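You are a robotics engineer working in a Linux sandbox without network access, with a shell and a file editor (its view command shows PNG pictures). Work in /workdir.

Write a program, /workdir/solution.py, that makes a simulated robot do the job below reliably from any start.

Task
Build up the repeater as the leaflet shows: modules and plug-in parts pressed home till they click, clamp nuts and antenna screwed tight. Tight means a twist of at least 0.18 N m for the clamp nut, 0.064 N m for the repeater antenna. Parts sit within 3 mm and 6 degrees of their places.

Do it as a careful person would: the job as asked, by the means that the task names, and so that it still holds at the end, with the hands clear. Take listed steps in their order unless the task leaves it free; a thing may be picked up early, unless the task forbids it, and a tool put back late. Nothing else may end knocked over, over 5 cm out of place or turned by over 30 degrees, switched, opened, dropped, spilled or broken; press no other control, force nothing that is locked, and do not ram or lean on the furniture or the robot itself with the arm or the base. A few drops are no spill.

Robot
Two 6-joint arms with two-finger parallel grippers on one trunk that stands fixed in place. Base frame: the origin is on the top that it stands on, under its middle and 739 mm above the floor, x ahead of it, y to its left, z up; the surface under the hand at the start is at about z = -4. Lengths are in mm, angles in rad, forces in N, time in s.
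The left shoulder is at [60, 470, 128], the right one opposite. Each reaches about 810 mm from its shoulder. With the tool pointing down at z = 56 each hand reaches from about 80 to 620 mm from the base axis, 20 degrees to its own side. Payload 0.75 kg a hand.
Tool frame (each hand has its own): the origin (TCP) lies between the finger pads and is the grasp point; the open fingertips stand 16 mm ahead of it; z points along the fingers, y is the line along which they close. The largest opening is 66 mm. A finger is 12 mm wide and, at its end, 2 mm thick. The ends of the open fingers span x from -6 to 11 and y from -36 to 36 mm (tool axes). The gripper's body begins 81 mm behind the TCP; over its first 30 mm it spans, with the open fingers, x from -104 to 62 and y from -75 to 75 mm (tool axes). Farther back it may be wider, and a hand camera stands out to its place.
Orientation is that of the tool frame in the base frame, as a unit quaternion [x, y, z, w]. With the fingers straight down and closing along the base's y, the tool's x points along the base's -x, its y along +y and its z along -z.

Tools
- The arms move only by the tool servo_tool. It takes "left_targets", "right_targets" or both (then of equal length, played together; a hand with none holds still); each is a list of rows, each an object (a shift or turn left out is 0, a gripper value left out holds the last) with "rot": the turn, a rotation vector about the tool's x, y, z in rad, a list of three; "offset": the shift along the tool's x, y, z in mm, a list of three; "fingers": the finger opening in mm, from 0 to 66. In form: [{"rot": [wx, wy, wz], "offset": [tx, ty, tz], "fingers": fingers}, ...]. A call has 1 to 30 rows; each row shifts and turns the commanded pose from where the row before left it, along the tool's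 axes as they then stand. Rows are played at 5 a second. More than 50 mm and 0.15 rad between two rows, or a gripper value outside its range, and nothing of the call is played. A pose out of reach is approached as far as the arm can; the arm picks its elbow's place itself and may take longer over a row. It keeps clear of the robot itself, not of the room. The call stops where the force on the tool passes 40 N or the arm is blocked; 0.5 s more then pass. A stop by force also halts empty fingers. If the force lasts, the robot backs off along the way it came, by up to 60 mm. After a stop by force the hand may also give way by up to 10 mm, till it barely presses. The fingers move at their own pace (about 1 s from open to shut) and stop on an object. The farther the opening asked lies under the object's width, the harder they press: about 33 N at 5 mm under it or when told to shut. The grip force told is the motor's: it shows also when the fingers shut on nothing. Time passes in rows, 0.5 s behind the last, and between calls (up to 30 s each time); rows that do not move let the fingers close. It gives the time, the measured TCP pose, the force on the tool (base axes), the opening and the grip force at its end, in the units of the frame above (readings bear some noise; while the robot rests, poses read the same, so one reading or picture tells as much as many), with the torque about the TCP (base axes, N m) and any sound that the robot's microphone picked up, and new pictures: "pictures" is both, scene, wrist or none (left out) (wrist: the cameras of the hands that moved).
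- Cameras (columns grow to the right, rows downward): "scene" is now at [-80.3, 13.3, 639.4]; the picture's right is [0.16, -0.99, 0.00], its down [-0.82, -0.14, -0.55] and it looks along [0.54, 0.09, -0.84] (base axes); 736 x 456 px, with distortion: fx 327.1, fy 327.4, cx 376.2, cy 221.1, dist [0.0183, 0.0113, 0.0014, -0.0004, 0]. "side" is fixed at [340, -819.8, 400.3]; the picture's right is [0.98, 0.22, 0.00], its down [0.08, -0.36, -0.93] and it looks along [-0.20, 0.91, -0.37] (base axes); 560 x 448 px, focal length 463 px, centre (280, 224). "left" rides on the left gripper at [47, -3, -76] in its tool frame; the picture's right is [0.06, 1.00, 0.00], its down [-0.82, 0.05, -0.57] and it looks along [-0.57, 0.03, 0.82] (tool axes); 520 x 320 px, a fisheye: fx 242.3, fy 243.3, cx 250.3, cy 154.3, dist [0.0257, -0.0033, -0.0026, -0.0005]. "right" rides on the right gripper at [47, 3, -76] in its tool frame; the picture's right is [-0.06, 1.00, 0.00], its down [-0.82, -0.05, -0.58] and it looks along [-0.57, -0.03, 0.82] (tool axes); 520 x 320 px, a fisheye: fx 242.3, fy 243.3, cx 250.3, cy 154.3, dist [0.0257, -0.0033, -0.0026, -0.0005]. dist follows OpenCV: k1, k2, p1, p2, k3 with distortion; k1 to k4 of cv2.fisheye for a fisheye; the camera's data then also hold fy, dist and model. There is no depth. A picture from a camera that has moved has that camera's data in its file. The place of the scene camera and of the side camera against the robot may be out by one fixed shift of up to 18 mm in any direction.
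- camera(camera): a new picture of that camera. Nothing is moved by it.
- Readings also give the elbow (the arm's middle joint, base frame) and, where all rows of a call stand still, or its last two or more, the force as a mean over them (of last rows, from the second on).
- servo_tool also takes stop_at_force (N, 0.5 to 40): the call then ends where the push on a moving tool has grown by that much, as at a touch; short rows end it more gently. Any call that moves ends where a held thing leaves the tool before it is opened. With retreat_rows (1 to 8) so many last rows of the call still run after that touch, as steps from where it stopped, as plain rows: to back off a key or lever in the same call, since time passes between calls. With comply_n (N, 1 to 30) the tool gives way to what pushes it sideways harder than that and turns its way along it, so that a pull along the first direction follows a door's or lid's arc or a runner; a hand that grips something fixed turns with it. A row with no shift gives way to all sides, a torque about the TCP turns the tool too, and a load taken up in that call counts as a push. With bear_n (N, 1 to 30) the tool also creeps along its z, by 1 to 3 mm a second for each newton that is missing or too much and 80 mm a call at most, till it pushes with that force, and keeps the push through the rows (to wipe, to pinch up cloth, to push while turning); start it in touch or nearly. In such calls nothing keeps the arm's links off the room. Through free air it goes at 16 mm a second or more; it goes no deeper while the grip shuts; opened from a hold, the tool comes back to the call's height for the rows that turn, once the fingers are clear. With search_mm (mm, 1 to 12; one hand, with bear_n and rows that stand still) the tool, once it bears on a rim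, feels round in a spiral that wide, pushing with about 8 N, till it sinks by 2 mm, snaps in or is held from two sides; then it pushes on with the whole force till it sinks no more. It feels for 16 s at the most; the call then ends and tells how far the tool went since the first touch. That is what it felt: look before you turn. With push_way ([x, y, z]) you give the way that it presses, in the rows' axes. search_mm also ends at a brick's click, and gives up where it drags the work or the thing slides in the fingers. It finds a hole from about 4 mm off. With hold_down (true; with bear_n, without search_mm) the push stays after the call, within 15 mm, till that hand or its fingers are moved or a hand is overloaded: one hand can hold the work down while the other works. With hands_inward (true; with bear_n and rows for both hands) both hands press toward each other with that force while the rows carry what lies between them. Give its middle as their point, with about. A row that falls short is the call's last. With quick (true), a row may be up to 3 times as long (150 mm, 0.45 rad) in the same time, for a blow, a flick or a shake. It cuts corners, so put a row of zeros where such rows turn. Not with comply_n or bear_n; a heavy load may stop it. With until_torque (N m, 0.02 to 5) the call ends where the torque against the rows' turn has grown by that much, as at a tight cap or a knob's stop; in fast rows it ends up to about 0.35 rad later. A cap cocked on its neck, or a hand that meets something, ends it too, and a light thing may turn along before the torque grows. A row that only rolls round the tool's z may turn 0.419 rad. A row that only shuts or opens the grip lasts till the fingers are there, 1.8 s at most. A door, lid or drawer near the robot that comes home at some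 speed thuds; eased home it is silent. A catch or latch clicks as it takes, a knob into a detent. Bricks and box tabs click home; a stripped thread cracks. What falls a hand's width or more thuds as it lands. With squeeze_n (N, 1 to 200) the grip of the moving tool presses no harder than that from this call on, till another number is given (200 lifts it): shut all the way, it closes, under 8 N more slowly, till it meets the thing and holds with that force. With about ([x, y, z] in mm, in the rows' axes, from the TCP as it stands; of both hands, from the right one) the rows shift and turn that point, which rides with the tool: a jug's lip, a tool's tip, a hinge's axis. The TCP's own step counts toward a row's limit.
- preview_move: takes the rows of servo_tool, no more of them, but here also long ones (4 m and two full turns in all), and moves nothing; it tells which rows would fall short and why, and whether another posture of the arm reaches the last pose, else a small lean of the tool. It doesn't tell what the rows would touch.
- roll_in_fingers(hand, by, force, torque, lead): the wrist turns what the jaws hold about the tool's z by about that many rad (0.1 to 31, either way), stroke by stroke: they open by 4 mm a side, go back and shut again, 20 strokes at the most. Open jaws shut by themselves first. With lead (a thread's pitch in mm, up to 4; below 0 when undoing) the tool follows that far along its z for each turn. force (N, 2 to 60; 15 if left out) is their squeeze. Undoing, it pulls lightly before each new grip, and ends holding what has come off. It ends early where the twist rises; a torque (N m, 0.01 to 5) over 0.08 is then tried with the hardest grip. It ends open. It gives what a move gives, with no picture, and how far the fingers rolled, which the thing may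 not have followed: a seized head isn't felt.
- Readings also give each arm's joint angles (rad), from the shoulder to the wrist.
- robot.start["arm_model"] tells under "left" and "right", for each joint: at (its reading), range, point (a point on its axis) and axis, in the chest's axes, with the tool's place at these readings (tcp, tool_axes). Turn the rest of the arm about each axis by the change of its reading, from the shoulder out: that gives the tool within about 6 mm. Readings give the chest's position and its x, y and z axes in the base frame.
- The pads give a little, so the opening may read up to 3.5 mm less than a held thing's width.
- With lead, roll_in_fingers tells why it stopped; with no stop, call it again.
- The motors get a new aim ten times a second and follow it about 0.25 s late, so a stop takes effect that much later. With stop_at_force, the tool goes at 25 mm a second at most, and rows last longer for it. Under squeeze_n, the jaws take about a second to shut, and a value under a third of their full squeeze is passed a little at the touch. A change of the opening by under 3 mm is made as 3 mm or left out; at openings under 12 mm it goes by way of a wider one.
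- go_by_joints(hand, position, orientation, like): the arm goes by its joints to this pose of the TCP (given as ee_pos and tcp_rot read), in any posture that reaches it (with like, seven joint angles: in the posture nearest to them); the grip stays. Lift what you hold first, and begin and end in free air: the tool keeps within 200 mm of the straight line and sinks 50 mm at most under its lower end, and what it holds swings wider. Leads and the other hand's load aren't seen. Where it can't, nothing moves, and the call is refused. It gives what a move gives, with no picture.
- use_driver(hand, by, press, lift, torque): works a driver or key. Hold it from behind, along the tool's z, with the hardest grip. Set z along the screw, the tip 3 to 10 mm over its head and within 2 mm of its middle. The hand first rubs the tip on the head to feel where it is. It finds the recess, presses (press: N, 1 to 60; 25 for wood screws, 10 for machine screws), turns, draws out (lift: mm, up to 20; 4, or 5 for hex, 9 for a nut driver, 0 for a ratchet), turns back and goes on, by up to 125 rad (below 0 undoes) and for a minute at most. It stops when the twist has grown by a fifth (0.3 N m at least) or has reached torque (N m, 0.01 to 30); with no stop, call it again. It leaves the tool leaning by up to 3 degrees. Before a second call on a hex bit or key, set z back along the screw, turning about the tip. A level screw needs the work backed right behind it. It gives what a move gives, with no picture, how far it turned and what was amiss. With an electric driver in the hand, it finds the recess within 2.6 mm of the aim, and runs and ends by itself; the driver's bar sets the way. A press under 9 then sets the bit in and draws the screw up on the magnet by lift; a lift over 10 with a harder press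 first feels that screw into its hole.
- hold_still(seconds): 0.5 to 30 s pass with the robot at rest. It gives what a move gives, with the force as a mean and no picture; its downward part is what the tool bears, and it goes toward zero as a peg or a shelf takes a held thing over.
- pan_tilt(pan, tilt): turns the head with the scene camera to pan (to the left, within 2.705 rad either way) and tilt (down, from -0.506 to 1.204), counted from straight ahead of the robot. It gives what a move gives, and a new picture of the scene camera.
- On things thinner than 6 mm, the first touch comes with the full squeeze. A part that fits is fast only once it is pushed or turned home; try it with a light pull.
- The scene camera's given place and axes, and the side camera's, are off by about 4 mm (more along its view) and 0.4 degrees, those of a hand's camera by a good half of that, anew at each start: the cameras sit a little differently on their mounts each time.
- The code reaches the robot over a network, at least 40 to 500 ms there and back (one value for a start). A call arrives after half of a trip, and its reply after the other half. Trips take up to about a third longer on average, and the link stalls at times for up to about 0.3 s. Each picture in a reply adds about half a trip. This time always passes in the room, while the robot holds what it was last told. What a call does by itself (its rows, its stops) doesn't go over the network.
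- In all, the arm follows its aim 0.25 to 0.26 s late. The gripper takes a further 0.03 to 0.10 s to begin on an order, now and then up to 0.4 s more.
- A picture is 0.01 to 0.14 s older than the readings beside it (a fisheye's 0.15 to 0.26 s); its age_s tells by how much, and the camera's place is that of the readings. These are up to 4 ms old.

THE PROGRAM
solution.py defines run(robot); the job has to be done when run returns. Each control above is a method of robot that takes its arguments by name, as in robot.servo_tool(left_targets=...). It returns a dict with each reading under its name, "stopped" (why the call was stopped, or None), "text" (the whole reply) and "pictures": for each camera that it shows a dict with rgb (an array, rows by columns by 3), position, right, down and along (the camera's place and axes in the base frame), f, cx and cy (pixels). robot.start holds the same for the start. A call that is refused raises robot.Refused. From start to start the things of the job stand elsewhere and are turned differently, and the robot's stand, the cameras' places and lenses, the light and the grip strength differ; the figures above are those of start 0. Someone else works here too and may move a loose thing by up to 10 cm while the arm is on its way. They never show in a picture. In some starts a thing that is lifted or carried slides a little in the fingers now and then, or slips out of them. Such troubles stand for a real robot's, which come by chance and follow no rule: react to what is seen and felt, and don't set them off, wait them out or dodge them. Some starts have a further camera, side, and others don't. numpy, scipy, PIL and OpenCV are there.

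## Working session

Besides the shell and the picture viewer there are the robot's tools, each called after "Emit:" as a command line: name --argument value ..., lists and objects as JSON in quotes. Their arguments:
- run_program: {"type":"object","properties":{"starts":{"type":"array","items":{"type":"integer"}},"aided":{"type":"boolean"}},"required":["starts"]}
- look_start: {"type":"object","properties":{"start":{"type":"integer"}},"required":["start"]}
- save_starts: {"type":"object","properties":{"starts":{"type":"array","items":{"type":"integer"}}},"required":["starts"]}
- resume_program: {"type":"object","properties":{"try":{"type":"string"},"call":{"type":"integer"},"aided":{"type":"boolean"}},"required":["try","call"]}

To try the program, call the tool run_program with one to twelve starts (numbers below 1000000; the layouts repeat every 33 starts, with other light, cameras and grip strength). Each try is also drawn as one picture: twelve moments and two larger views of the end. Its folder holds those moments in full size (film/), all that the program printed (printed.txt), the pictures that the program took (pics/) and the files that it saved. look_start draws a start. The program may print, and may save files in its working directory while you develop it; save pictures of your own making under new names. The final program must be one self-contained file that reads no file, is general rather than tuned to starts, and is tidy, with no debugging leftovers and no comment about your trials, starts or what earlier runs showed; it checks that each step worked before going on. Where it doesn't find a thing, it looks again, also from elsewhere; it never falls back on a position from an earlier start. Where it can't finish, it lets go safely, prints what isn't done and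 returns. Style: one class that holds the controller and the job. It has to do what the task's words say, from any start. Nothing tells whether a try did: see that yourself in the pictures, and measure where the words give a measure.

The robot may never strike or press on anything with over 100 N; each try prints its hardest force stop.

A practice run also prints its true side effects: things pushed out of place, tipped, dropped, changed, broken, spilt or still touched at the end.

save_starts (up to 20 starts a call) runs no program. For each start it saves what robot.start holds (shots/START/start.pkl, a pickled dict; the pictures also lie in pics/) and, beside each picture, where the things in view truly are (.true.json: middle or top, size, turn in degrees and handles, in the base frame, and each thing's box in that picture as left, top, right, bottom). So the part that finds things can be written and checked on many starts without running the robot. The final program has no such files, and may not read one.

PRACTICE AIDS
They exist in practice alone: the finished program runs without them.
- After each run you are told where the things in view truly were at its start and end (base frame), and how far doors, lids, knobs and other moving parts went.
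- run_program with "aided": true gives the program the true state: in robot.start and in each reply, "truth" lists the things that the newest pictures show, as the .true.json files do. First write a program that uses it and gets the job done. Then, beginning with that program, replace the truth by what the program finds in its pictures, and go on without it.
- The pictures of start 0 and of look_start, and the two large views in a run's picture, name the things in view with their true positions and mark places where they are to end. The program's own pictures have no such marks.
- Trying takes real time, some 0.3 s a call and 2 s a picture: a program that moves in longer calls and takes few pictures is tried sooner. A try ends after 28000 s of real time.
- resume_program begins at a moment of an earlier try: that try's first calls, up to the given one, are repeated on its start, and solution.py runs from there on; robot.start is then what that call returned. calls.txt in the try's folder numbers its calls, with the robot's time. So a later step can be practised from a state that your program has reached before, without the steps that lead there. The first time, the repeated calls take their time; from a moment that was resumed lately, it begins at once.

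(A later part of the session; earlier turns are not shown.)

View /workdir/v/a.png

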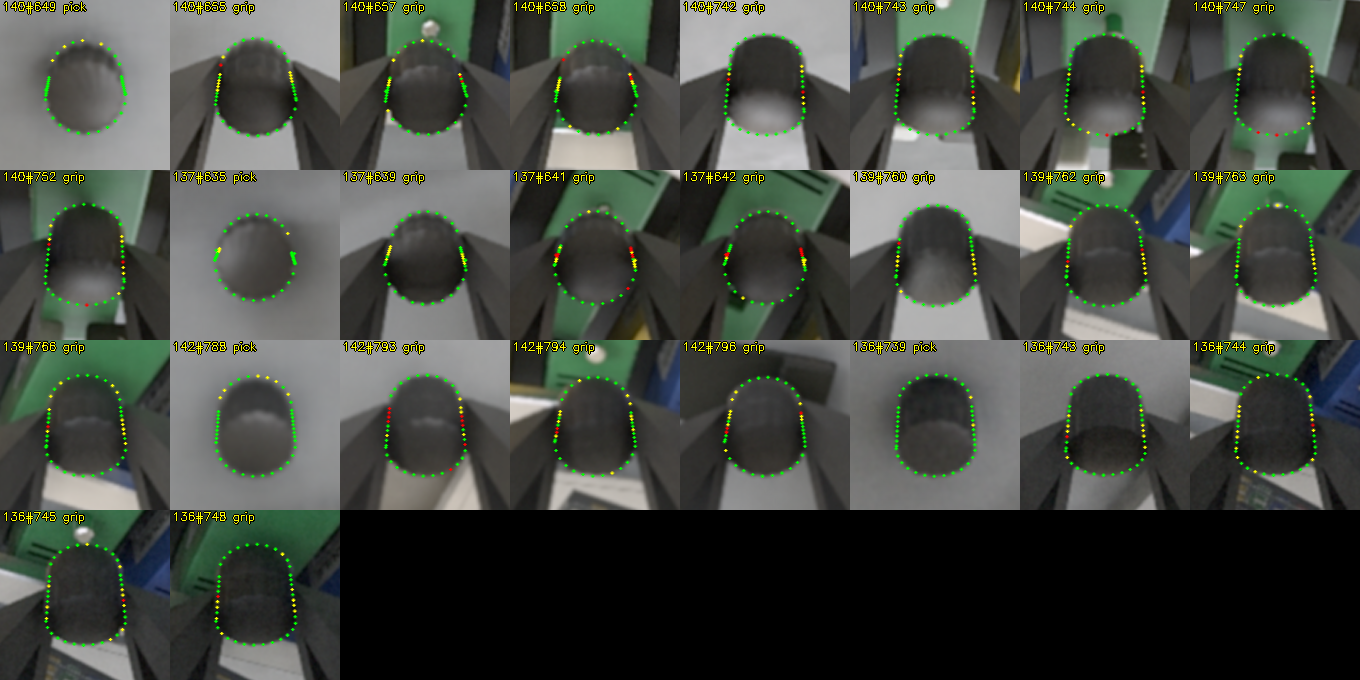

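```bash
cd /workdir && python dev/sum.py "fuse|key" $(ls runs | grep ^020) | sed -E 's/ f[0-9-]*\)/)/g; s/ (rear|front|plan)//' | cut -c1-330
```

```text
136#441 fuse: i93 Prw26 -0>0 Plw26 -38>52 SLID1/0 SLID1/0 (0.2,0.3 h2.8) H13:2 H18:0 H20:-2 <snap> H22:-3 91s 
136#474 fuse: i92 Plw26 31>-60 SLID1/0 SLID1/0 (1.4,-1.9 h7.8) (0.7,-0.9 h7.3) (0.4,1.3 h8.4) (-0.1,1.6 h5.5) H13:6 H18:5 H23:5 H28:3 ! force on the tool passed its limit at lay_down i95 Plw26 -53>38 (0.4,0.2 h5.4) H13:5 H18:5 H23:4 p6:3 p8:2 p10:1 p15:1 <snap> p20:-1 158s 
136#890 key: i93 Prw9 -30>-30 (-1.6,-0.4 h5.0) H13:5 H18:5 <snap> H23:-1 47s 
137#441 fuse: i83 NOPLAN plan_drag i84 Prw26 -7>-8 Plw26 -38>52 SLID2/1 (0.5,-0.1 h6.3) H13:6 H18:5 <snap> H23:0 112s 
137#480 fuse: i87 Prw26 7>8 Plw26 -52>38 SLID8/10 SLID8/9 SLID1/0 (-0.7,0.5 h4.6) H13:4 H18:4 H23:3 H28:-0 p6:1 p8:1 p13:1 <snap> p18:-1 112s 
137#709 key: i92 Prw18 -13>-15 (0.1,-0.2 h4.2) H13:2 <snap> H15:-0 52s 
139#552 fuse: i94 Prw26 0>0 Plw26 -38>52 set3 SLID1/5 (-0.1,-0.5 h5.3) H13:5 H18:5 H23:4 H28:1 p6:1 p8:1 p13:1 <snap> p18:-1 102s 
139#594 fuse: i94 Plw26 -38>52 SLID8/0 SLID8/2 !it has slid too far in the fingers lay_down i91 Plw26 -51>38 SLID0/0 (-0.3,-0.0 h4.8) H13:5 H18:4 H23:3 H25:1 p6:2 p8:2 <snap> p13:-0 121s 
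139#854 key: i90 Prw18 -21>-22 (-0.8,0.8 h5.2) H13:5 H18:1 <snap> H20:-1 51s 
140#433 fuse: i96 NOPLAN plan_drag i83 Plw26 -7>-8 Plw26 -38>52 SLID1/1 (0.6,-0.2 h6.2) H13:6 H18:5 H23:1 p6:2 p8:2 p13:2 <snap> p18:-0 120s 
140#478 fuse: i90 Plw26 0>0 Plw26 -52>38 SLID2/0 (-0.1,-0.2 h4.9) H13:3 <snap> H18:-0 73s 
140#854 key: i94 Prw9 -29>-30 (-1.5,-0.4 h6.8) (-0.8,-0.3 h5.4) H13:5 H18:5 <snap> H23:0 60s 
142#574 fuse: i84 NOPLAN plan_drag i0 SEARCH i89 Prw26 22>23 set-2 Plw26 -38>52 SLID3/1 (0.3,0.0 h6.5) H13:6 H18:6 <snap> H23:0 133s 
142#620 fuse: i89 Prw26 -7>-8 Plw26 -52>38 set0 !the fingers are blocked i86 Plw26 -45>45 SLID3/1 SLID0/0 (0.3,1.1 h2.5) H13:-0 H15:-2 H17:-2 H22:-2 H27:-2 p6:2 p8:2 p13:2 <snap> p18:0 165s 
142#895 key: i81 Prw18 -16>-15 (0.2,0.4 h1.7) H13:-0 H15:-0 <snap> H20:-2 45s 
157#458 fuse: i71 i81 Plw26 -15>-15 Plw26 -38>52 SLID2/5 SLID1/5 (0.6,0.1 h5.5) H13:5 H18:4 H20:3 p6:5 p8:5 p13:5 <snap> p18:0 108s 
157#498 fuse: i80 Plw26 -45>45 (0.7,0.6 h4.0) H13:4 H18:3 <snap> H23:-2 71s 
157#793 key: i94 Prw9 -15>-15 (-0.6,-0.4 h6.4) (-0.2,-0.6 h5.4) H13:5 <snap> H18:0 55s 
160#480 fuse: i92 Prw26 0>0 Plw26 -38>52 SLID2/1 (0.8,0.2 h5.5) H13:5 H18:4 <snap> H23:-1 82s 
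160#512 fuse: i93 Plw26 23>23 Plw26 -52>38 (0.5,0.1 h5.1) H13:4 H18:4 H23:0 p6:2 p8:2 p13:2 <snap> p18:-0 79s 
160#791 key: i93 Prw18 -32>-30 (-0.6,1.1 h5.4) H13:5 H18:5 H23:3 <snap> H25:-0 49s 
```

```bash
cd /workdir && wc -l src/* dev/*.py
```

```text
    15 src/p0_head.py
    84 src/p1_geometry.py
   119 src/p2_arm.py
   365 src/p3_vision.py
    60 src/p4_things.py
   163 src/p5_kit.py
   199 src/p5b_find.py
   316 src/p6_class.py
   137 src/p6b_search.py
   118 src/p7_plan.py
   252 src/p8_handle.py
    87 src/p9_job.py
    15 dev/bA.py
    16 dev/bB.py
    14 dev/bP.py
    11 dev/bV.py
    34 dev/ba.py
    21 dev/bench.py
     7 dev/build.py
    21 dev/col.py
     1 dev/core.py
    17 dev/cr.py
     9 dev/crop.py
    49 dev/dims.py
    23 dev/dims2.py
    31 dev/dims3.py
    28 dev/dims4.py
    36 dev/dyn.py
    28 dev/dyn2.py
    10 dev/dyn3.py
    15 dev/dyn4.py
    15 dev/ed.py
    21 dev/fake.py
    29 dev/fing.py
    46 dev/fing2.py
    35 dev/fing3.py
    37 dev/geo.py
    55 dev/geo1.py
    15 dev/geo2.py
    15 dev/geo3.py
    64 dev/geo4.py
     6 dev/harness.py
    81 dev/kin.py
    13 dev/kin1.py
    49 dev/kin2.py
    15 dev/kin3.py
    25 dev/lag.py
    12 dev/mont.py
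    16 dev/ortho.py
     9 dev/ov.py
    10 dev/pics.py
    19 dev/plot.py
    10 dev/recs.py
   111 dev/spy.py
    23 dev/sum.py
    17 dev/t1.py
    20 dev/t10.py
    18 dev/t11.py
    12 dev/t12.py
     4 dev/t13.py
    10 dev/t14.py
     6 dev/t15.py
    13 dev/t16.py
    19 dev/t17.py
    18 dev/t18.py
     5 dev/t19.py
    15 dev/t2.py
    13 dev/t20.py
    16 dev/t21.py
    11 dev/t22.py
    14 dev/t23.py
    12 dev/t24.py
    28 dev/t3.py
    11 dev/t4.py
    13 dev/t5.py
    19 dev/t6.py
    11 dev/t7.py
     9 dev/t8.py
    12 dev/t9.py
    72 dev/tools.py
    19 dev/why.py
    10 dev/x1.py
     5 dev/x2.py
    29 dev/x3.py
    27 dev/x4.py
    11 dev/zoom.py
  3531 total
```

```bash
cd /workdir && cat src/p0_head.py src/p1_geometry.py src/p2_arm.py
```

```text
"""Builds up the repeater as its leaflet shows.

Every thing is found by fitting the edges of a model of it to the pictures.
The same fits calibrate the arms and tell how a part sits in the fingers.
Lengths are in mm, angles in rad, forces in N; poses are 4 x 4 matrices.
"""
import itertools
from types import SimpleNamespace as Record

import cv2
import numpy as np
from scipy import ndimage
from scipy.sparse import csgraph
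from scipy.spatial.transform import Rotation


# ---------------------------------------------------------------- geometry

DEG = np.pi / 180
EX, EY, EZ = np.eye(3)


def unit(v):
    return v / (np.linalg.norm(v, axis=-1, keepdims=True) + 1e-12)


def dot(a, b):
    return (a * b).sum(-1)


def norm(v):
    return np.linalg.norm(v, axis=-1)


def wrap(angle, period=2 * np.pi):
    return (angle + period / 2) % period - period / 2


def shift(x=0.0, y=0.0, z=0.0):
    """A pose, or an array of them, that is shifted and not turned."""
    pose = np.zeros(np.broadcast(x, y, z).shape + (4, 4)) + np.eye(4)
    pose[..., 0, 3], pose[..., 1, 3], pose[..., 2, 3] = x, y, z
    return pose


def turn(axis, angle):
    """A pose, or an array of them, that is turned about the axis "x", "y" or "z"."""
    i, j = {"x": (1, 2), "y": (2, 0), "z": (0, 1)}[axis]
    pose = np.zeros(np.shape(angle) + (4, 4)) + np.eye(4)
    pose[..., i, i] = pose[..., j, j] = np.cos(angle)
    pose[..., j, i], pose[..., i, j] = np.sin(angle), -np.sin(angle)
    return pose


def pose_of(position, axes):
    pose = np.eye(4)
    pose[:3, :3], pose[:3, 3] = axes, position
    return pose


def inverse(pose):
    return np.linalg.inv(pose)


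def motion(step):
    """The pose for a shift and a rotation vector, six numbers in all."""
    return pose_of(step[:3], cv2.Rodrigues(np.array(step[3:6], float))[0])


def step_of(pose):
    """The inverse of motion()."""
    return np.r_[pose[:3, 3], Rotation.from_matrix(pose[:3, :3]).as_rotvec()]


def nudged(pose, step):
    """The pose shifted and turned about its own origin, in the outer axes."""
    return pose_of(pose[:3, 3] + step[:3], motion(step)[:3, :3] @ pose[:3, :3])


def difference(pose, origin):
    """The step for which nudged(origin, step) is the pose."""
    return step_of(pose_of(pose[:3, 3] - origin[:3, 3], pose[:3, :3] @ origin[:3, :3].T))


def between(start, end, stride, swing=0.1):
    """Poses on the straight way from one pose to another, without the first."""
    step = difference(end, start)
    count = int(max(norm(step[:3]) / stride, norm(step[3:]) / swing)) + 1
    return np.array([nudged(start, step * (k + 1) / count) for k in range(count)])


def place(pose, points):
    """Points of a frame, or of each of an array of frames, in the outer frame."""
    offset = pose[..., :3, 3] if np.ndim(points) == 1 else pose[..., None, :3, 3]
    return np.asarray(points) @ np.swapaxes(pose[..., :3, :3], -1, -2) + offset


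def heading(vector):
    return np.arctan2(vector[..., 1], vector[..., 0])

# ---------------------------------------------------------------- the arms

SHOULDERS = {"left": np.array([60, 470, 128.0]), "right": np.array([60, -470, 128.0])}
HANDS = list(SHOULDERS)
ELBOW_OFFSET, UPPER_ARM, FOREARM, HAND_LENGTH = 59.55, 300.0, 300.0, 199.75
JOINTS_LOW = np.array([-2.2, -1.5, 0.42, -2.95, 0.3, -2.97])
JOINTS_HIGH = np.array([2.2, 1.17, 2.85, 2.95, 2.15, 2.97])
PARKED = np.array([0, -0.85, 1.9, 0, 1.7, 0])
STIFFNESS = np.array([100, 245, 335, 91, 205, 20]) * 1e3
# A joint trails its aim by this much, and by a share of its sag.
FRICTION, FRICTION_SHARE = np.array([2.2, 3.3, 3.2, 1.5, 2.7, 2.5]) * 1e-3, 0.53


def arm_frames(hand, joints):
    """The poses of the upper arm, the forearm and the tool."""
    q = np.moveaxis(joints, -1, 0)
    upper = shift(*SHOULDERS[hand]) @ turn("z", q[0]) @ turn("y", q[1])
    fore = upper @ shift(ELBOW_OFFSET, 0, UPPER_ARM) @ turn("y", q[2] - np.pi / 2)
    wrist = fore @ shift(FOREARM) @ turn("x", q[3]) @ turn("y", q[4]) @ turn("x", q[5])
    return upper, fore, wrist @ shift(HAND_LENGTH) @ turn("y", np.pi / 2)


def tool_at(hand, joints):
    return arm_frames(hand, joints)[2]


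def joints_for(hand, pose):
    """The joint angles for tool poses; the elbow is out of its range where they are too far."""
    axes = (pose @ turn("y", -np.pi / 2))[..., :3, :3]
    wrist = pose[..., :3, 3] - HAND_LENGTH * axes[..., 0] - SHOULDERS[hand]
    out, up, span, link = norm(wrist[..., :2]), wrist[..., 2], norm(wrist), np.hypot(ELBOW_OFFSET, UPPER_ARM)
    lean = np.arctan2(out, up) - np.arccos(np.clip((link ** 2 + span ** 2 - FOREARM ** 2) / (2 * link * span), -1, 1))
    bend = np.arctan2(out - link * np.sin(lean), up - link * np.cos(lean)) % (2 * np.pi)
    shoulder = lean - np.arctan2(ELBOW_OFFSET, UPPER_ARM)
    m = (turn("y", np.pi / 2 - bend) @ turn("z", -heading(wrist)))[..., :3, :3] @ axes
    return np.stack([heading(wrist), shoulder, bend - shoulder, np.arctan2(m[..., 1, 0], -m[..., 2, 0]),
                     np.arccos(np.clip(m[..., 0, 0], -1, 1)), np.arctan2(m[..., 0, 1], m[..., 0, 2])], -1)


def sag_of(hand, joints, push):
    """How far the soft joints give under the arm's weight, while the fingertips push down with a force."""
    _, fore, tool = arm_frames(hand, joints + 1e-5 * np.eye(7, 6))
    energy = 12.2 * fore[:, 2, 3] + 2660 * fore[:, 2, 0] + 580 * tool[:, 2, 2] - push * place(tool, FINGER_TIP)[:, 2]
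    return (energy[6] - energy[:6]) / 1e-5 / STIFFNESS


def joint_room(joints):
    """How far the joint that is nearest to the end of its range is from it."""
    return np.minimum(joints - JOINTS_LOW, JOINTS_HIGH - joints).min(-1)


def rows_for(change):
    """How many rows a change of the joint angles takes."""
    change = abs(change)
    return np.maximum.reduce([change.sum(-1) / 0.19, change.max(-1) / 0.11, change[..., :3].sum(-1) / 0.09])


def joint_path(start, end):
    """Joint angles from start to end, without the first, in steps that make one row each."""
    return np.linspace(start, end, int(rows_for(end - start)) + 2)[1:]


# Cross-sections of a finger: z, least x, greatest x, and its inner and outer face beyond the opening.
FINGER = np.array([(-75, -25, 24, 7, 21), (-50, -25, 28, 6.5, 21), (-40, -21.5, 23, 5.5, 20),
                   (-14, -12, 16.5, 3, 13), (16.4, -1.1, 8.6, 0, 2.3)])
HAND_CAMERA = np.array([47, 0, -76])
FINGER_TIP, PAD = np.array([3.75, 0, 16.4]), np.array([3.5, 0, 11])
# Balls (x, y, z, radius) that hold the gripper's body, its cameras and the forearm, with room to spare.
HAND_BALLS = np.array([(x, y, -97, 24) for x in (-12, 12) for y in (-64, -32, 0, 32, 64)]
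                      + [(50, 0, -89, 20), (-84, -10, -112, 34), (-84, 10, -112, 34), (-40, -22, -122, 30),
                         (-40, 22, -122, 30), (0, 0, -135, 42), (0, 0, -168, 42), (0, 0, -200, 45)])
FOREARM_BALLS = np.array([(x, 0, 0, 48) for x in range(0, 280, 45)])


def finger_corners(width, levels):
    """The corners of both fingers' cross-sections, by finger, level and corner."""
    low, high, inner, outer = (np.interp(levels, FINGER[:, 0], FINGER[:, k]) for k in range(1, 5))
    return np.array([[np.c_[x, side * (width / 2 + y), levels] for x in (low, high) for y in (inner, outer)]
                     for side in (-1, 1)]).swapaxes(1, 2)


def finger_balls(width):
    corners = finger_corners(width, np.array([16.4, 12, 7, 1, -6, -14, -22, -31, -40, -50, -62, -75]))
    points = np.concatenate([corners, corners[:, :, 1::2].mean(2, keepdims=True)], 2).reshape(-1, 3)
    return np.c_[points, (16.4 - points[:, 2]) * 0.04]


def balls_at(pose, balls):
    centres = place(pose, balls[:, :3])
    return np.concatenate([centres, 0 * centres[..., :1] + balls[:, 3:]], -1)


def shoulder_room(hand, tool):
    """How much nearer to its own shoulder the robot would let the hand come."""
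    balls = balls_at(tool, np.r_[HAND_BALLS, finger_balls(66)[::5]]) - np.r_[SHOULDERS[hand], 0]
    return (np.hypot(norm(balls[..., :2]), np.maximum(balls[..., 2], 0)) - balls[..., 3] / 2).min(-1) - 122


def clearance(balls, bodies, cap=30.0):
    """For each set of balls its least distance, up to the cap, from the (model, pose) bodies."""
    flat = balls.reshape(-1, 4)
    gaps = np.full(len(flat), cap)
    if not len(flat):
        return np.zeros(balls.shape[:-2])
    low, high = (flat[:, :3] - flat[:, 3:] - cap).T.copy(), (flat[:, :3] + flat[:, 3:] + cap).T.copy()
    least, most = low.min(1), high.max(1)
    for shape, pose in bodies:
        for box in shape.boxes:
            middle, half = place(pose, (box[0] + box[1]) / 2), (box[1] - box[0]) / 2
            reach = abs(pose[:3, :3]) @ half
            if (least > middle + reach).any() or (most < middle - reach).any():
                continue
            near = np.flatnonzero(low[2] < middle[2] + reach[2])
            for k in (0, 1):
                near = near[(low[k, near] < middle[k] + reach[k]) & (high[k, near] > middle[k] - reach[k])]
            out = abs((flat[near, :3] - middle) @ pose[:3, :3]) - half
            gaps[near] = np.minimum(gaps[near], norm(np.maximum(out, 0)) + np.minimum(out.max(1), 0) - flat[near, 3])
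    return gaps.reshape(balls.shape[:-1]).min(-1)
```

```bash
cd /workdir && cat src/p3_vision.py src/p4_things.py
```

```text
# ---------------------------------------------------------------- pictures

PAINTS = {
    "red": (128, 42, 36), "blue": (45, 67, 124), "green": (42, 87, 47), "yellow": (176, 142, 33),
    "orange": (174, 80, 36), "purple": (79, 49, 112), "teal": (42, 113, 112), "pink": (185, 93, 120),
    "brown": (76, 50, 37), "beige": (182, 164, 123), "gold": (176, 150, 102),
    "light": None, "dark": None, "any": None,
}
PAINT_NAMES = list(PAINTS)


def make_view(picture):
    """A picture with its lens and the camera's pose as the robot reads it."""
    left, _, right = np.linalg.svd(np.stack([picture[k] for k in ("right", "down", "along")], 1))
    rgb, fisheye = np.asarray(picture["rgb"], np.float32), picture.get("model") == "fisheye"
    v, u = np.indices(rgb.shape[:2])
    return balanced(Record(
        rgb=rgb, pose=pose_of(picture["position"], left @ right),
        focal=np.array([picture["f"], picture.get("fy", picture["f"])]), centre=np.array([picture["cx"], picture["cy"]]),
        dist=np.array(picture.get("dist", np.zeros(5)), float), fisheye=fisheye, slopes={}, leniency=0.3,
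        clear=np.hypot(u - picture["cx"], v - picture["cy"]) * fisheye < 1.09 * picture["f"]))


def balanced(view):
    """Takes the colour cast out of a view, by the grey things on the bench."""
    pixels = np.argwhere(view.clear[::6, ::6])[:, ::-1] * 6
    colours = view.rgb[pixels[:, 1], pixels[:, 0]]
    colours = colours[(rays_of(view, pixels)[:, 2] < -0.5) & (abs(chroma(colours)) < 0.11)
                      & (colours.min(1) > 65) & (colours.max(1) < 250)]
    cast = np.median(colours / colours.mean(1, keepdims=True), 0) if len(colours) > 40 else 1
    view.rgb = cv2.GaussianBlur(view.rgb / cast, (0, 0), 0.7)
    return view


def project(view, points):
    """Pixels of points that are given in the camera's frame."""
    x, y, z = np.moveaxis(points, -1, 0)
    k = view.dist
    if view.fisheye:
        r = np.hypot(x, y) + 1e-9
        angle = np.minimum(np.arctan2(r, z), 1.6)
        a2 = angle * angle
        gain = angle * (1 + a2 * (k[0] + a2 * (k[1] + a2 * (k[2] + a2 * k[3])))) / r
        u, v = x * gain, y * gain
    else:
        x, y = x / np.maximum(z, 1), y / np.maximum(z, 1)
        r2 = np.minimum(x * x + y * y, 3.5)
        gain = 1 + r2 * (k[0] + r2 * (k[1] + r2 * k[4]))
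        u = x * gain + 2 * k[2] * x * y + k[3] * (r2 + 2 * x * x)
        v = y * gain + k[2] * (r2 + 2 * y * y) + 2 * k[3] * x * y
    return np.stack([u, v], -1) * view.focal + view.centre


def pixels_of(view, points):
    return project(view, place(inverse(view.pose), points))


def rays_of(view, pixels):
    """Directions in the base frame along which pixels look."""
    matrix = np.array([[view.focal[0], 0, view.centre[0]], [0, view.focal[1], view.centre[1]], [0, 0, 1]])
    undistort = cv2.fisheye.undistortPoints if view.fisheye else cv2.undistortPoints
    flat = undistort(np.asarray(pixels, float).reshape(-1, 1, 2), matrix, view.dist).reshape(-1, 2)
    return unit(np.c_[flat, np.ones(len(flat))] @ view.pose[:3, :3].T)


def on_level(view, pixels, height):
    rays = rays_of(view, pixels)
    return view.pose[:3, 3] + rays * (height - view.pose[2, 3]) / np.minimum(rays[:, 2:], -1e-3)


def lookup(image, pixels):
    """Values of the nearest pixels; zero outside the image."""
    u, v = np.rint(pixels[..., 0]).astype(int), np.rint(pixels[..., 1]).astype(int)
    inside = (u >= 2) & (v >= 2) & (u < image.shape[1] - 2) & (v < image.shape[0] - 2)
    return image[v * inside, u * inside] * inside


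def sample(image, pixels):
    return cv2.remap(image, pixels.astype(np.float32), None, cv2.INTER_LINEAR, borderMode=cv2.BORDER_REPLICATE)


def chroma(rgb):
    """Hue and saturation as a complex number that shading leaves alone."""
    r, g, b = np.moveaxis(np.asarray(rgb, np.float32), -1, 0)
    return (r - (g + b) / 2 + 0.866j * (g - b)) / (r + g + b + 25)


def likeness(rgb, paint):
    """Is about one higher on the paint than beside it."""
    if PAINTS[paint] is None:
        return np.log(rgb.mean(-1) + 12) * (-3 if paint == "dark" else 3)
    ratio = chroma(rgb) / chroma(PAINTS[paint])
    return np.clip(1.3 * (ratio.real - 2 * np.maximum(abs(ratio.imag) - 0.1, 0)), 0, 1.2)


# ---------------------------------------------------------------- models

def strokes(start, end, front, back, paint, radius=0.0, spacing=2.5):
    """Samples of an edge that shows while its front face is seen and its back face is not."""
    start, end = np.array(start, float), np.array(end, float)
    length = np.linalg.norm(end - start)
    count = int(np.clip(round(length / spacing), 1, 16))
    points = start + np.outer((np.arange(count) + 0.8) / (count + 0.6), end - start)
    rest = np.r_[unit(end - start), front, back, radius, length / count, PAINT_NAMES.index(paint), 1]
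    return np.c_[points, np.tile(rest, (count, 1))]


def model(*pieces):
    """Edges to fit and boxes that fill space, of several pieces together."""
    edges = []
    for piece in pieces:
        others = [box for other in pieces if other is not piece and piece.boxes for box in other.boxes]
        points, others = piece.edges[:, None, :3], np.reshape(others, (-1, 2, 3))
        edges.append(piece.edges[~((points > others[:, 0] - 0.2) & (points < others[:, 1] + 0.2)).all(2).any(1)])
    boxes = [box for piece in pieces for box in piece.boxes]
    return Record(edges=np.vstack(edges), boxes=boxes, radius=norm(np.abs(boxes).max(1)).max() + 2)


def weighted(piece, weight):
    """The piece, with edges that count more or less than others."""
    piece.edges[:, 15] = weight
    return piece


def mark(corners, paint):
    """A flat patch; its corners run anticlockwise as it is seen."""
    corners = np.array(corners, float)
    normal = unit(np.cross(corners[1] - corners[0], corners[2] - corners[1]))
    return Record(boxes=[], edges=np.vstack(
        [strokes(a, b, normal, -normal, paint, spacing=2) for a, b in zip(corners, np.roll(corners, -1, 0))]))


def oblong(middle, width, height, paint, across=EX, up=EY):
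    return mark([middle + i * width / 2 * across + j * height / 2 * up
                 for i, j in ((-1, -1), (1, -1), (1, 1), (-1, 1))], paint)


def disc(middle, diameter, paint, up=EY):
    count = int(np.clip(diameter * 1.5, 10, 24))
    angles = np.arange(count)[:, None] * 2 * np.pi / count
    return mark(middle + diameter / 2 / np.cos(np.pi / count) * (np.cos(angles) * EX + np.sin(angles) * up), paint)


def solid(low, high):
    return Record(edges=np.zeros((0, 16)), boxes=[np.array([low, high], float)])


def block(width, depth, foot, top, paint, rounding=0.0, x=0.0, y=0.0):
    """A box with rounded edges."""
    middle, half = np.array([x, y, (foot + top) / 2]), np.array([width, depth, top - foot]) / 2
    edges = []
    for front, back in itertools.permutations([EX, EY, EZ, -EX, -EY, -EZ], 2):
        along = np.cross(front, back)
        if along.any():
            centre, reach = middle + (front + back) * (half - rounding), along * (half - rounding)
            edges.append(strokes(centre - reach, centre + reach, front, back, paint, rounding))
    return Record(edges=np.vstack(edges), boxes=[np.array([middle - half, middle + half])])


def rod(diameter, foot, top, paint, x=0.0, y=0.0):
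    """An upright cylinder."""
    low, high, radius = np.array([x, y, foot]), np.array([x, y, top]), diameter / 2
    edges = [strokes(a, b, 0 * EX, 0 * EX, paint, radius, 2) for a, b in ((low, high), (high, low))]
    for end, facing in ((high, 1), (low, -1)):
        near = disc(end, diameter, paint, facing * EY).edges
        near[:, 9:12] = unit(near[:, :3] - end)
        far = np.c_[near[:, :3], -near[:, 3:6], near[:, 9:12], near[:, 6:9], near[:, 12:]]
        edges += [near, far]
    half = np.array([radius, radius, 0])
    return Record(edges=np.vstack(edges), boxes=[np.array([low - half, high + half])])


def hidden(eye, points, boxes, margin, inside):
    """Which points have a box, grown by the margin, between them and the eye, or else lie inside one if that counts."""
    way = 1 / (eye - points + 1e-9).T
    result = np.zeros(len(points), bool)
    for low, high in boxes:
        near, far = (low - margin - points).T * way, (high + margin - points).T * way
        enter, leave = np.maximum.reduce(list(np.minimum(near, far))), np.minimum.reduce(list(np.maximum(near, far)))
        result |= (enter < leave) & ((leave if inside else enter) > 0) & (enter < 1)
    return result


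def unhidden(eye, points, hiders):
    """Which points the eye sees past the (model, pose) hiders."""
    seen = np.ones(len(points), bool)
    if not len(points):
        return seen
    middle = points.mean(0)
    way, breadth = eye - middle, norm(points - middle).max()
    for shape, pose in hiders:
        offset = pose[:3, 3] - middle
        if norm(offset - way * np.clip(offset @ way / (way @ way), 0, 1)) < breadth + shape.radius:
            into = inverse(pose)
            seen &= ~hidden(place(into, eye), place(into, points), shape.boxes, 1.0, True)
    return seen


def outline(sight):
    """The edge samples of a model that a view shows, and how they move with the model."""
    view, edges = sight.view, sight.model.edges
    pose = inverse(sight.camera) @ sight.pose
    eye = inverse(pose)[:3, 3]
    gaze = unit(edges[:, :3] - eye)
    front, back = dot(gaze, edges[:, 6:9]), dot(gaze, edges[:, 9:12])
    flat = dot(edges[:, 6:9], edges[:, 9:12]) < -0.9
    shown = (front <= np.where(flat, -0.2, 0)) & (back >= 0)
    edges, gaze = edges[shown], gaze[shown]
    outward = unit(np.cross(gaze, edges[:, 3:6]))
    own = edges[:, :3] + outward * edges[:, 12:13]
    points = place(pose, own)
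    pixels = project(view, points)
    keep = lookup(view.clear, pixels) & ~hidden(eye, own, sight.model.boxes, 0.15, False)
    whole = edges[keep, 13].sum()
    keep[keep] = unhidden(sight.camera[:3, 3], place(sight.pose, own[keep]), sight.hiders)
    edges, points, pixels = edges[keep], points[keep], pixels[keep]
    flow = np.stack([project(view, points + 0.01 * axis) - pixels for axis in np.eye(3)], -1) / 0.01
    tangent = np.einsum("nij,nj->ni", flow, edges[:, 3:6] @ pose[:3, :3].T)
    flow = np.concatenate([flow, np.cross((points - pose[:3, 3])[:, None], flow)], -1)
    return Record(pixels=pixels, normals=unit(np.c_[-tangent[:, 1], tangent[:, 0]]), flow=flow,
                  weights=np.minimum(norm(tangent) * edges[:, 13] / 4, 1) * edges[:, 15],
                  paints=edges[:, 14].astype(int), unhidden=edges[:, 13].sum() / (whole + 1e-9))


def find_edges(view, line, reach):
    """How far along its normal each sample's edge lies in the picture, and how clear it is."""
    span = int(np.ceil(reach.max())) + 4
    steps = np.arange(-span, span + 0.1, 0.5)
    colours = sample(view.rgb, line.pixels[:, None] + line.normals[:, None] * steps[:, None])
    fall = np.zeros(colours.shape[:2])
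    for index in np.unique(line.paints):
        level = likeness(colours[line.paints == index], PAINT_NAMES[index])
        drop = level[:, :-6] - level[:, 6:]
        fall[line.paints == index, 3:-3] = abs(drop) if PAINT_NAMES[index] == "any" else drop
    change = norm(np.log((colours[:, :-6] + 12) / (colours[:, 6:] + 12)))
    fall[:, 3:-3] = np.maximum(fall[:, 3:-3], view.leniency * np.tanh(2.5 * change))
    peak = (fall >= np.roll(fall, 1, 1)) & (fall >= np.roll(fall, -1, 1)) & (abs(steps) <= reach[:, None])
    merit = np.where(peak, np.tanh(1.5 * fall) * np.exp(-0.7 * (steps / reach[:, None]) ** 2), 0)
    rows = np.arange(len(merit))
    best = np.clip(merit.argmax(1), 6, len(steps) - 7)
    near = colours[rows[:, None], best[:, None] + np.arange(-6, 7)]
    level = dot(near, (near[:, 3] - near[:, 9])[:, None])
    slope = level[:, :-2] - level[:, 2:]
    top = slope[:, 2:-2].argmax(1) + 2
    before, at, after = (slope[rows, top + k] for k in (-1, 0, 1))
    fine = np.clip(0.5 * (before - after) / np.minimum(before - 2 * at + after, -1e-6), -1, 1)
    clarity = np.clip((fall[rows, best] - 0.12) / 0.35, 0, 1) * (merit[rows, best] > 0)
    return steps[best] + 0.5 * (top - 5 + fine), clarity


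def edge_field(view, paint):
    """For each pixel the direction in which the paint ends nearby, as a complex number."""
    if paint not in view.slopes:
        level = cv2.GaussianBlur(likeness(view.rgb, paint).astype(np.float32), (0, 0), 1.3)
        slope = -(cv2.Sobel(level, -1, 1, 0) + 1j * cv2.Sobel(level, -1, 0, 1))
        view.slopes[paint] = (slope / np.hypot(abs(slope), 0.7) * view.clear).astype(np.complex64)
    return view.slopes[paint]


def agreement(view, line, shifts, skip):
    """How much of an outline lies on edges after each shift of its samples, of which some are skipped."""
    pixels, normals, weights, paints = (a[::skip] for a in (line.pixels, line.normals, line.weights, line.paints))
    score, pixels = np.zeros(len(shifts)), pixels + shifts
    for index in np.unique(paints):
        some = paints == index
        slope = lookup(edge_field(view, PAINT_NAMES[index]), pixels[:, some]) * (normals[some] @ [1, -1j])
        along = abs(slope.real) if PAINT_NAMES[index] == "any" else slope.real
        score += np.maximum(along - abs(slope.imag), 0) @ weights[some] * skip
    return score


def rough_guesses(sights, lines, flows, count):
    """The likeliest parameters, from a grid along the directions that move the picture most."""
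    flow = np.concatenate(flows)
    _, sizes, ways = np.linalg.svd(flow.reshape(-1, flow.shape[-1]) / np.sqrt(len(flow)), full_matrices=False)
    wide = min(int((sizes > 1.6).sum()), 4)
    if not wide:
        return [np.zeros(flow.shape[-1])]
    pitch = max(2.2, (np.prod(5 * sizes[:wide]) / 24000) ** (1 / wide))
    axes = [np.arange(-int(2.6 * size / pitch), int(2.6 * size / pitch) + 1) * pitch for size in sizes[:wide]]
    grid = np.stack(np.meshgrid(*axes), -1).reshape(-1, wide)
    grid = grid[np.linalg.norm(grid / sizes[:wide], axis=1) <= 2.9]
    trials = (grid / sizes[:wide]) @ ways[:wide]
    score, skip = np.zeros(len(trials)), 1 + len(flow) // 170
    for sight, line, flow in zip(sights, lines, flows):
        score += agreement(sight.view, line, np.tensordot(trials, flow[::skip], (1, 2)), skip)
    score = score / (sum(line.weights.sum() for line in lines) + 1e-9) - 0.006 * dot(trials, trials)
    guesses, floor = [], 0.7 * score.max()
    while len(guesses) < count and (not guesses or score.max() > floor):
        best = score.argmax()
        guesses.append(trials[best])
        score[np.linalg.norm(grid - grid[best], axis=1) < 2.5 * pitch] = -np.inf
    return guesses


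def sight_of(view, shape, pose, camera=None, hiders=()):
    """A model at a pose as a view should show it; hiders are (model, pose) pairs."""
    return Record(view=view, model=shape, pose=pose, camera=view.pose if camera is None else camera, hiders=hiders)


def fit(sights_at, spread, tries=3):
    """Finds the parameters for which the sights that sights_at() lists match their pictures.

    The spread tells how far the parameters may be from zero: one deviation for each, or a
    root of their covariance. The share in the result is the part of the edges that was found.
    """
    root = np.diag(spread) if np.ndim(spread) == 1 else np.asarray(spread)
    size = root.shape[1]

    def relative(scaled):
        return [inverse(sight.camera) @ sight.pose for sight in sights_at(root @ scaled)]

    base = relative(np.zeros(size))
    moves = np.stack([[difference(a, b) * 1e3 for a, b in zip(relative(1e-3 * axis), base)]
                      for axis in np.eye(size)], -1)

    def settle(scaled):
        for reach in (6, 4, 3, 2.5, 2.5):
            tolerance = max(0.3 * reach, 0.8)
            stiffness, pull = np.zeros((size, size)), np.zeros(size)
            found, sought = [], []
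            for sight, move in zip(sights_at(root @ scaled), moves):
                line = outline(sight)
                sought.append(line.weights.sum())
                if not len(line.pixels):
                    found.append(0.0)
                    continue
                gaps, clarity = find_edges(sight.view, line, np.full(len(line.pixels), reach))
                slopes = np.einsum("ni,nij->nj", line.normals, line.flow) @ move
                weights = line.weights * clarity / (1 + (gaps / tolerance) ** 2) ** (1 if reach > 3 else 2)
                weights = weights / (0.25 + 0.01 * weights.sum())
                stiffness += slopes.T @ (slopes * weights[:, None])
                pull += slopes.T @ (gaps * weights)
                found.append((line.weights * clarity / (1 + (gaps / 1.2) ** 4)).sum())
            scaled = scaled + np.linalg.solve(stiffness + np.eye(size), pull - scaled)
        found, sought = np.array(found), np.array(sought)
        return Record(x=root @ scaled, cov=root @ np.linalg.inv(stiffness + np.eye(size)) @ root.T,
                      share=found.sum() / (sought.sum() + 1), shares=found / (sought + 1),
                      found=found, sought=sought, strain=np.linalg.norm(scaled))

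    sights = sights_at(np.zeros(len(root)))
    lines = [outline(sight) for sight in sights]
    guesses = [np.zeros(size)]
    if tries and sum(len(line.pixels) for line in lines):
        guesses = rough_guesses(sights, lines, [line.flow @ move for line, move in zip(lines, moves)], tries)
    return max(map(settle, guesses), key=lambda result: result.share - 0.004 * result.strain ** 2)



def plan_of(view, frame, xs, ys):
    """The picture redrawn from above on the frame's xy plane, and where the view has that plane clear."""
    x, y = np.meshgrid(xs, ys)
    points = place(inverse(view.pose) @ frame, np.c_[x.ravel(), y.ravel(), 0 * x.ravel()]).reshape(*x.shape, 3)
    pixels = project(view, points)
    return sample(view.rgb, pixels), lookup(view.clear, pixels) & (points[..., 2] > 0)


def cover(view, hulls, margin):
    """Marks the convex hulls of sets of points, in the camera's frame, as not clear."""
    covered = np.zeros(view.clear.shape, np.uint8)
    for points in hulls:
        cv2.fillConvexPoly(covered, cv2.convexHull(np.rint(project(view, points)).astype(np.int32)), 1)
    view.clear &= cv2.dilate(covered, cv2.getStructuringElement(cv2.MORPH_ELLIPSE, (2 * margin + 1,) * 2)) == 0
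    view.slopes.clear()

# ---------------------------------------------------------------- the bench and the kit
# The bench's frame and the chassis's lie on the table under the chassis: x to the right, y to the rear.

def at(x, y, z):
    return np.array([x, y, z], float)


BAYS = {"red": -78, "blue": -26, "green": 26, "yellow": 78}
BAY_FLOOR, CHASSIS_TOP, MODULE_TOP, STUD_TOP = 12.0, 40.0, 72.0, 88.3
POST_X, POST_Y, BAR_REST = 116.0, 46.0, 12.0
SOCKET = at(117.8, -50.1, 50.5)
TRAY_AT = at(300, 10, 18)


def chassis_model():
    pieces = [solid((-136, y - 7, 0), (136, y + 7, CHASSIS_TOP - 0.6)) for y in (-68.5, 67.5)]
    ribs = np.r_[-136, np.add.outer(list(BAYS.values()), (-16.8, 16.8)).ravel(), 136]
    pieces += [solid((a, -75, 0), (b, 75, CHASSIS_TOP - 0.6)) for a, b in ribs.reshape(-1, 2)]
    for paint, x in BAYS.items():
        pieces += [oblong(at(x, -0.9, CHASSIS_TOP - 0.5), 33.7, 122.1, "dark"), oblong(at(x, 0, 13), 8.5, 60.5, "light"),
                   oblong(at(x, -75.6, 32.5), 32.4, 9.1, paint, up=EZ)]
    for x in (-POST_X, POST_X):
        pieces += [disc(at(x, POST_Y, MODULE_TOP + 0.3), 14.1, "light"),
                   solid((x - 6, POST_Y - 6, 0), (x + 6, POST_Y + 6, MODULE_TOP)),
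                   solid((x - 2.3, POST_Y - 2.3, 0), (x + 2.3, POST_Y + 2.3, STUD_TOP))]
    return model(*pieces, disc(SOCKET, 18.2, "light"), solid(SOCKET - (8, 8, 12), SOCKET + (8, 8, 0)),
                 solid(SOCKET - (2.5, 2.5, 0), SOCKET + (2.5, 2.5, 9)), solid((-136, -75, 0), (136, 75, BAY_FLOOR - 0.5)))


def tray_model():
    pieces = [oblong(TRAY_AT, 240, 209.8, "light"), solid(TRAY_AT - (120, 105, 18), TRAY_AT + (120, 105, 0))]
    pieces += [disc(TRAY_AT + (x + dx, -80.1, 0), 6.7, "dark") for x in (-90, -30, 30) for dx in (-17, 17)]
    pieces += [oblong(TRAY_AT + (x, -27, 0), 14.1, 7, "dark") for x in (-90, -30, 30, 90)]
    return model(*pieces, *(oblong(TRAY_AT + (x, 26, 0), 22.2, 5, "dark") for x in (-90, -30)))


def fingers_model(width):
    """The edges of the fingers that their own camera sees against what lies behind."""
    edges = []
    for ends in ([(14.84, 15, -14), (8.58, 2.53, 16.37)], [(8.58, 0, 16.37), (-1.09, 0, 16.38)],
                 [(-1.09, 0, 16.38), (-17.57, 4.48, -30)]):
        ends = np.array(ends) + width / 2 * EY
        edges += [strokes(*pair, 0 * EX, 0 * EX, "dark", spacing=1.5) for pair in (ends, ends[::-1] * (1, -1, 1))]
    return Record(edges=np.vstack(edges), boxes=[])


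CHASSIS, TRAY = chassis_model(), tray_model()
BAR_PAD = model(solid((-88, -16, -BAR_REST), (88, 16, -1)))
TABLE = model(solid((-1500, -1500, -100), (1500, 1500, 0)))
ROOM = model(solid((-800, -900, 0), (-600, 500, 900)), solid((-800, 362, 0), (1500, 600, 900)))
OTHER_KIT = model(solid((485, -48, 0), (730, 92, 22)), solid((485, -85, 15), (730, 115, 50)),
                  solid((640, -90, 0), (730, 110, 90)), solid((715, -150, 0), (1400, 400, 330)))
LEAFLET = model(solid((-215, 0, -120), (215, 300, 0)))
LEAFLET_AT = shift(0, 152, 0) @ turn("x", 56 * DEG)
STAND = model(solid((-50, -50, 0), (50, 50, 60)), solid((-25, -58, 0), (25, 58, 45)), solid((-58, -25, 0), (58, 25, 45)),
              solid((-200, -30, 0), (28, 30, 200)), solid((-250, -60, 200), (0, 60, 720)),
              *(solid((-190, y - 70, 0), (130, y + 70, 80)) for y in (-470, 470)),
              *(solid((15, y - 55, 0), (105, y + 55, 170)) for y in (-470, 470)),
              *(solid((-200, y - 104, -20), (160, y + 104, 3)) for y in (-470, 470)))
```

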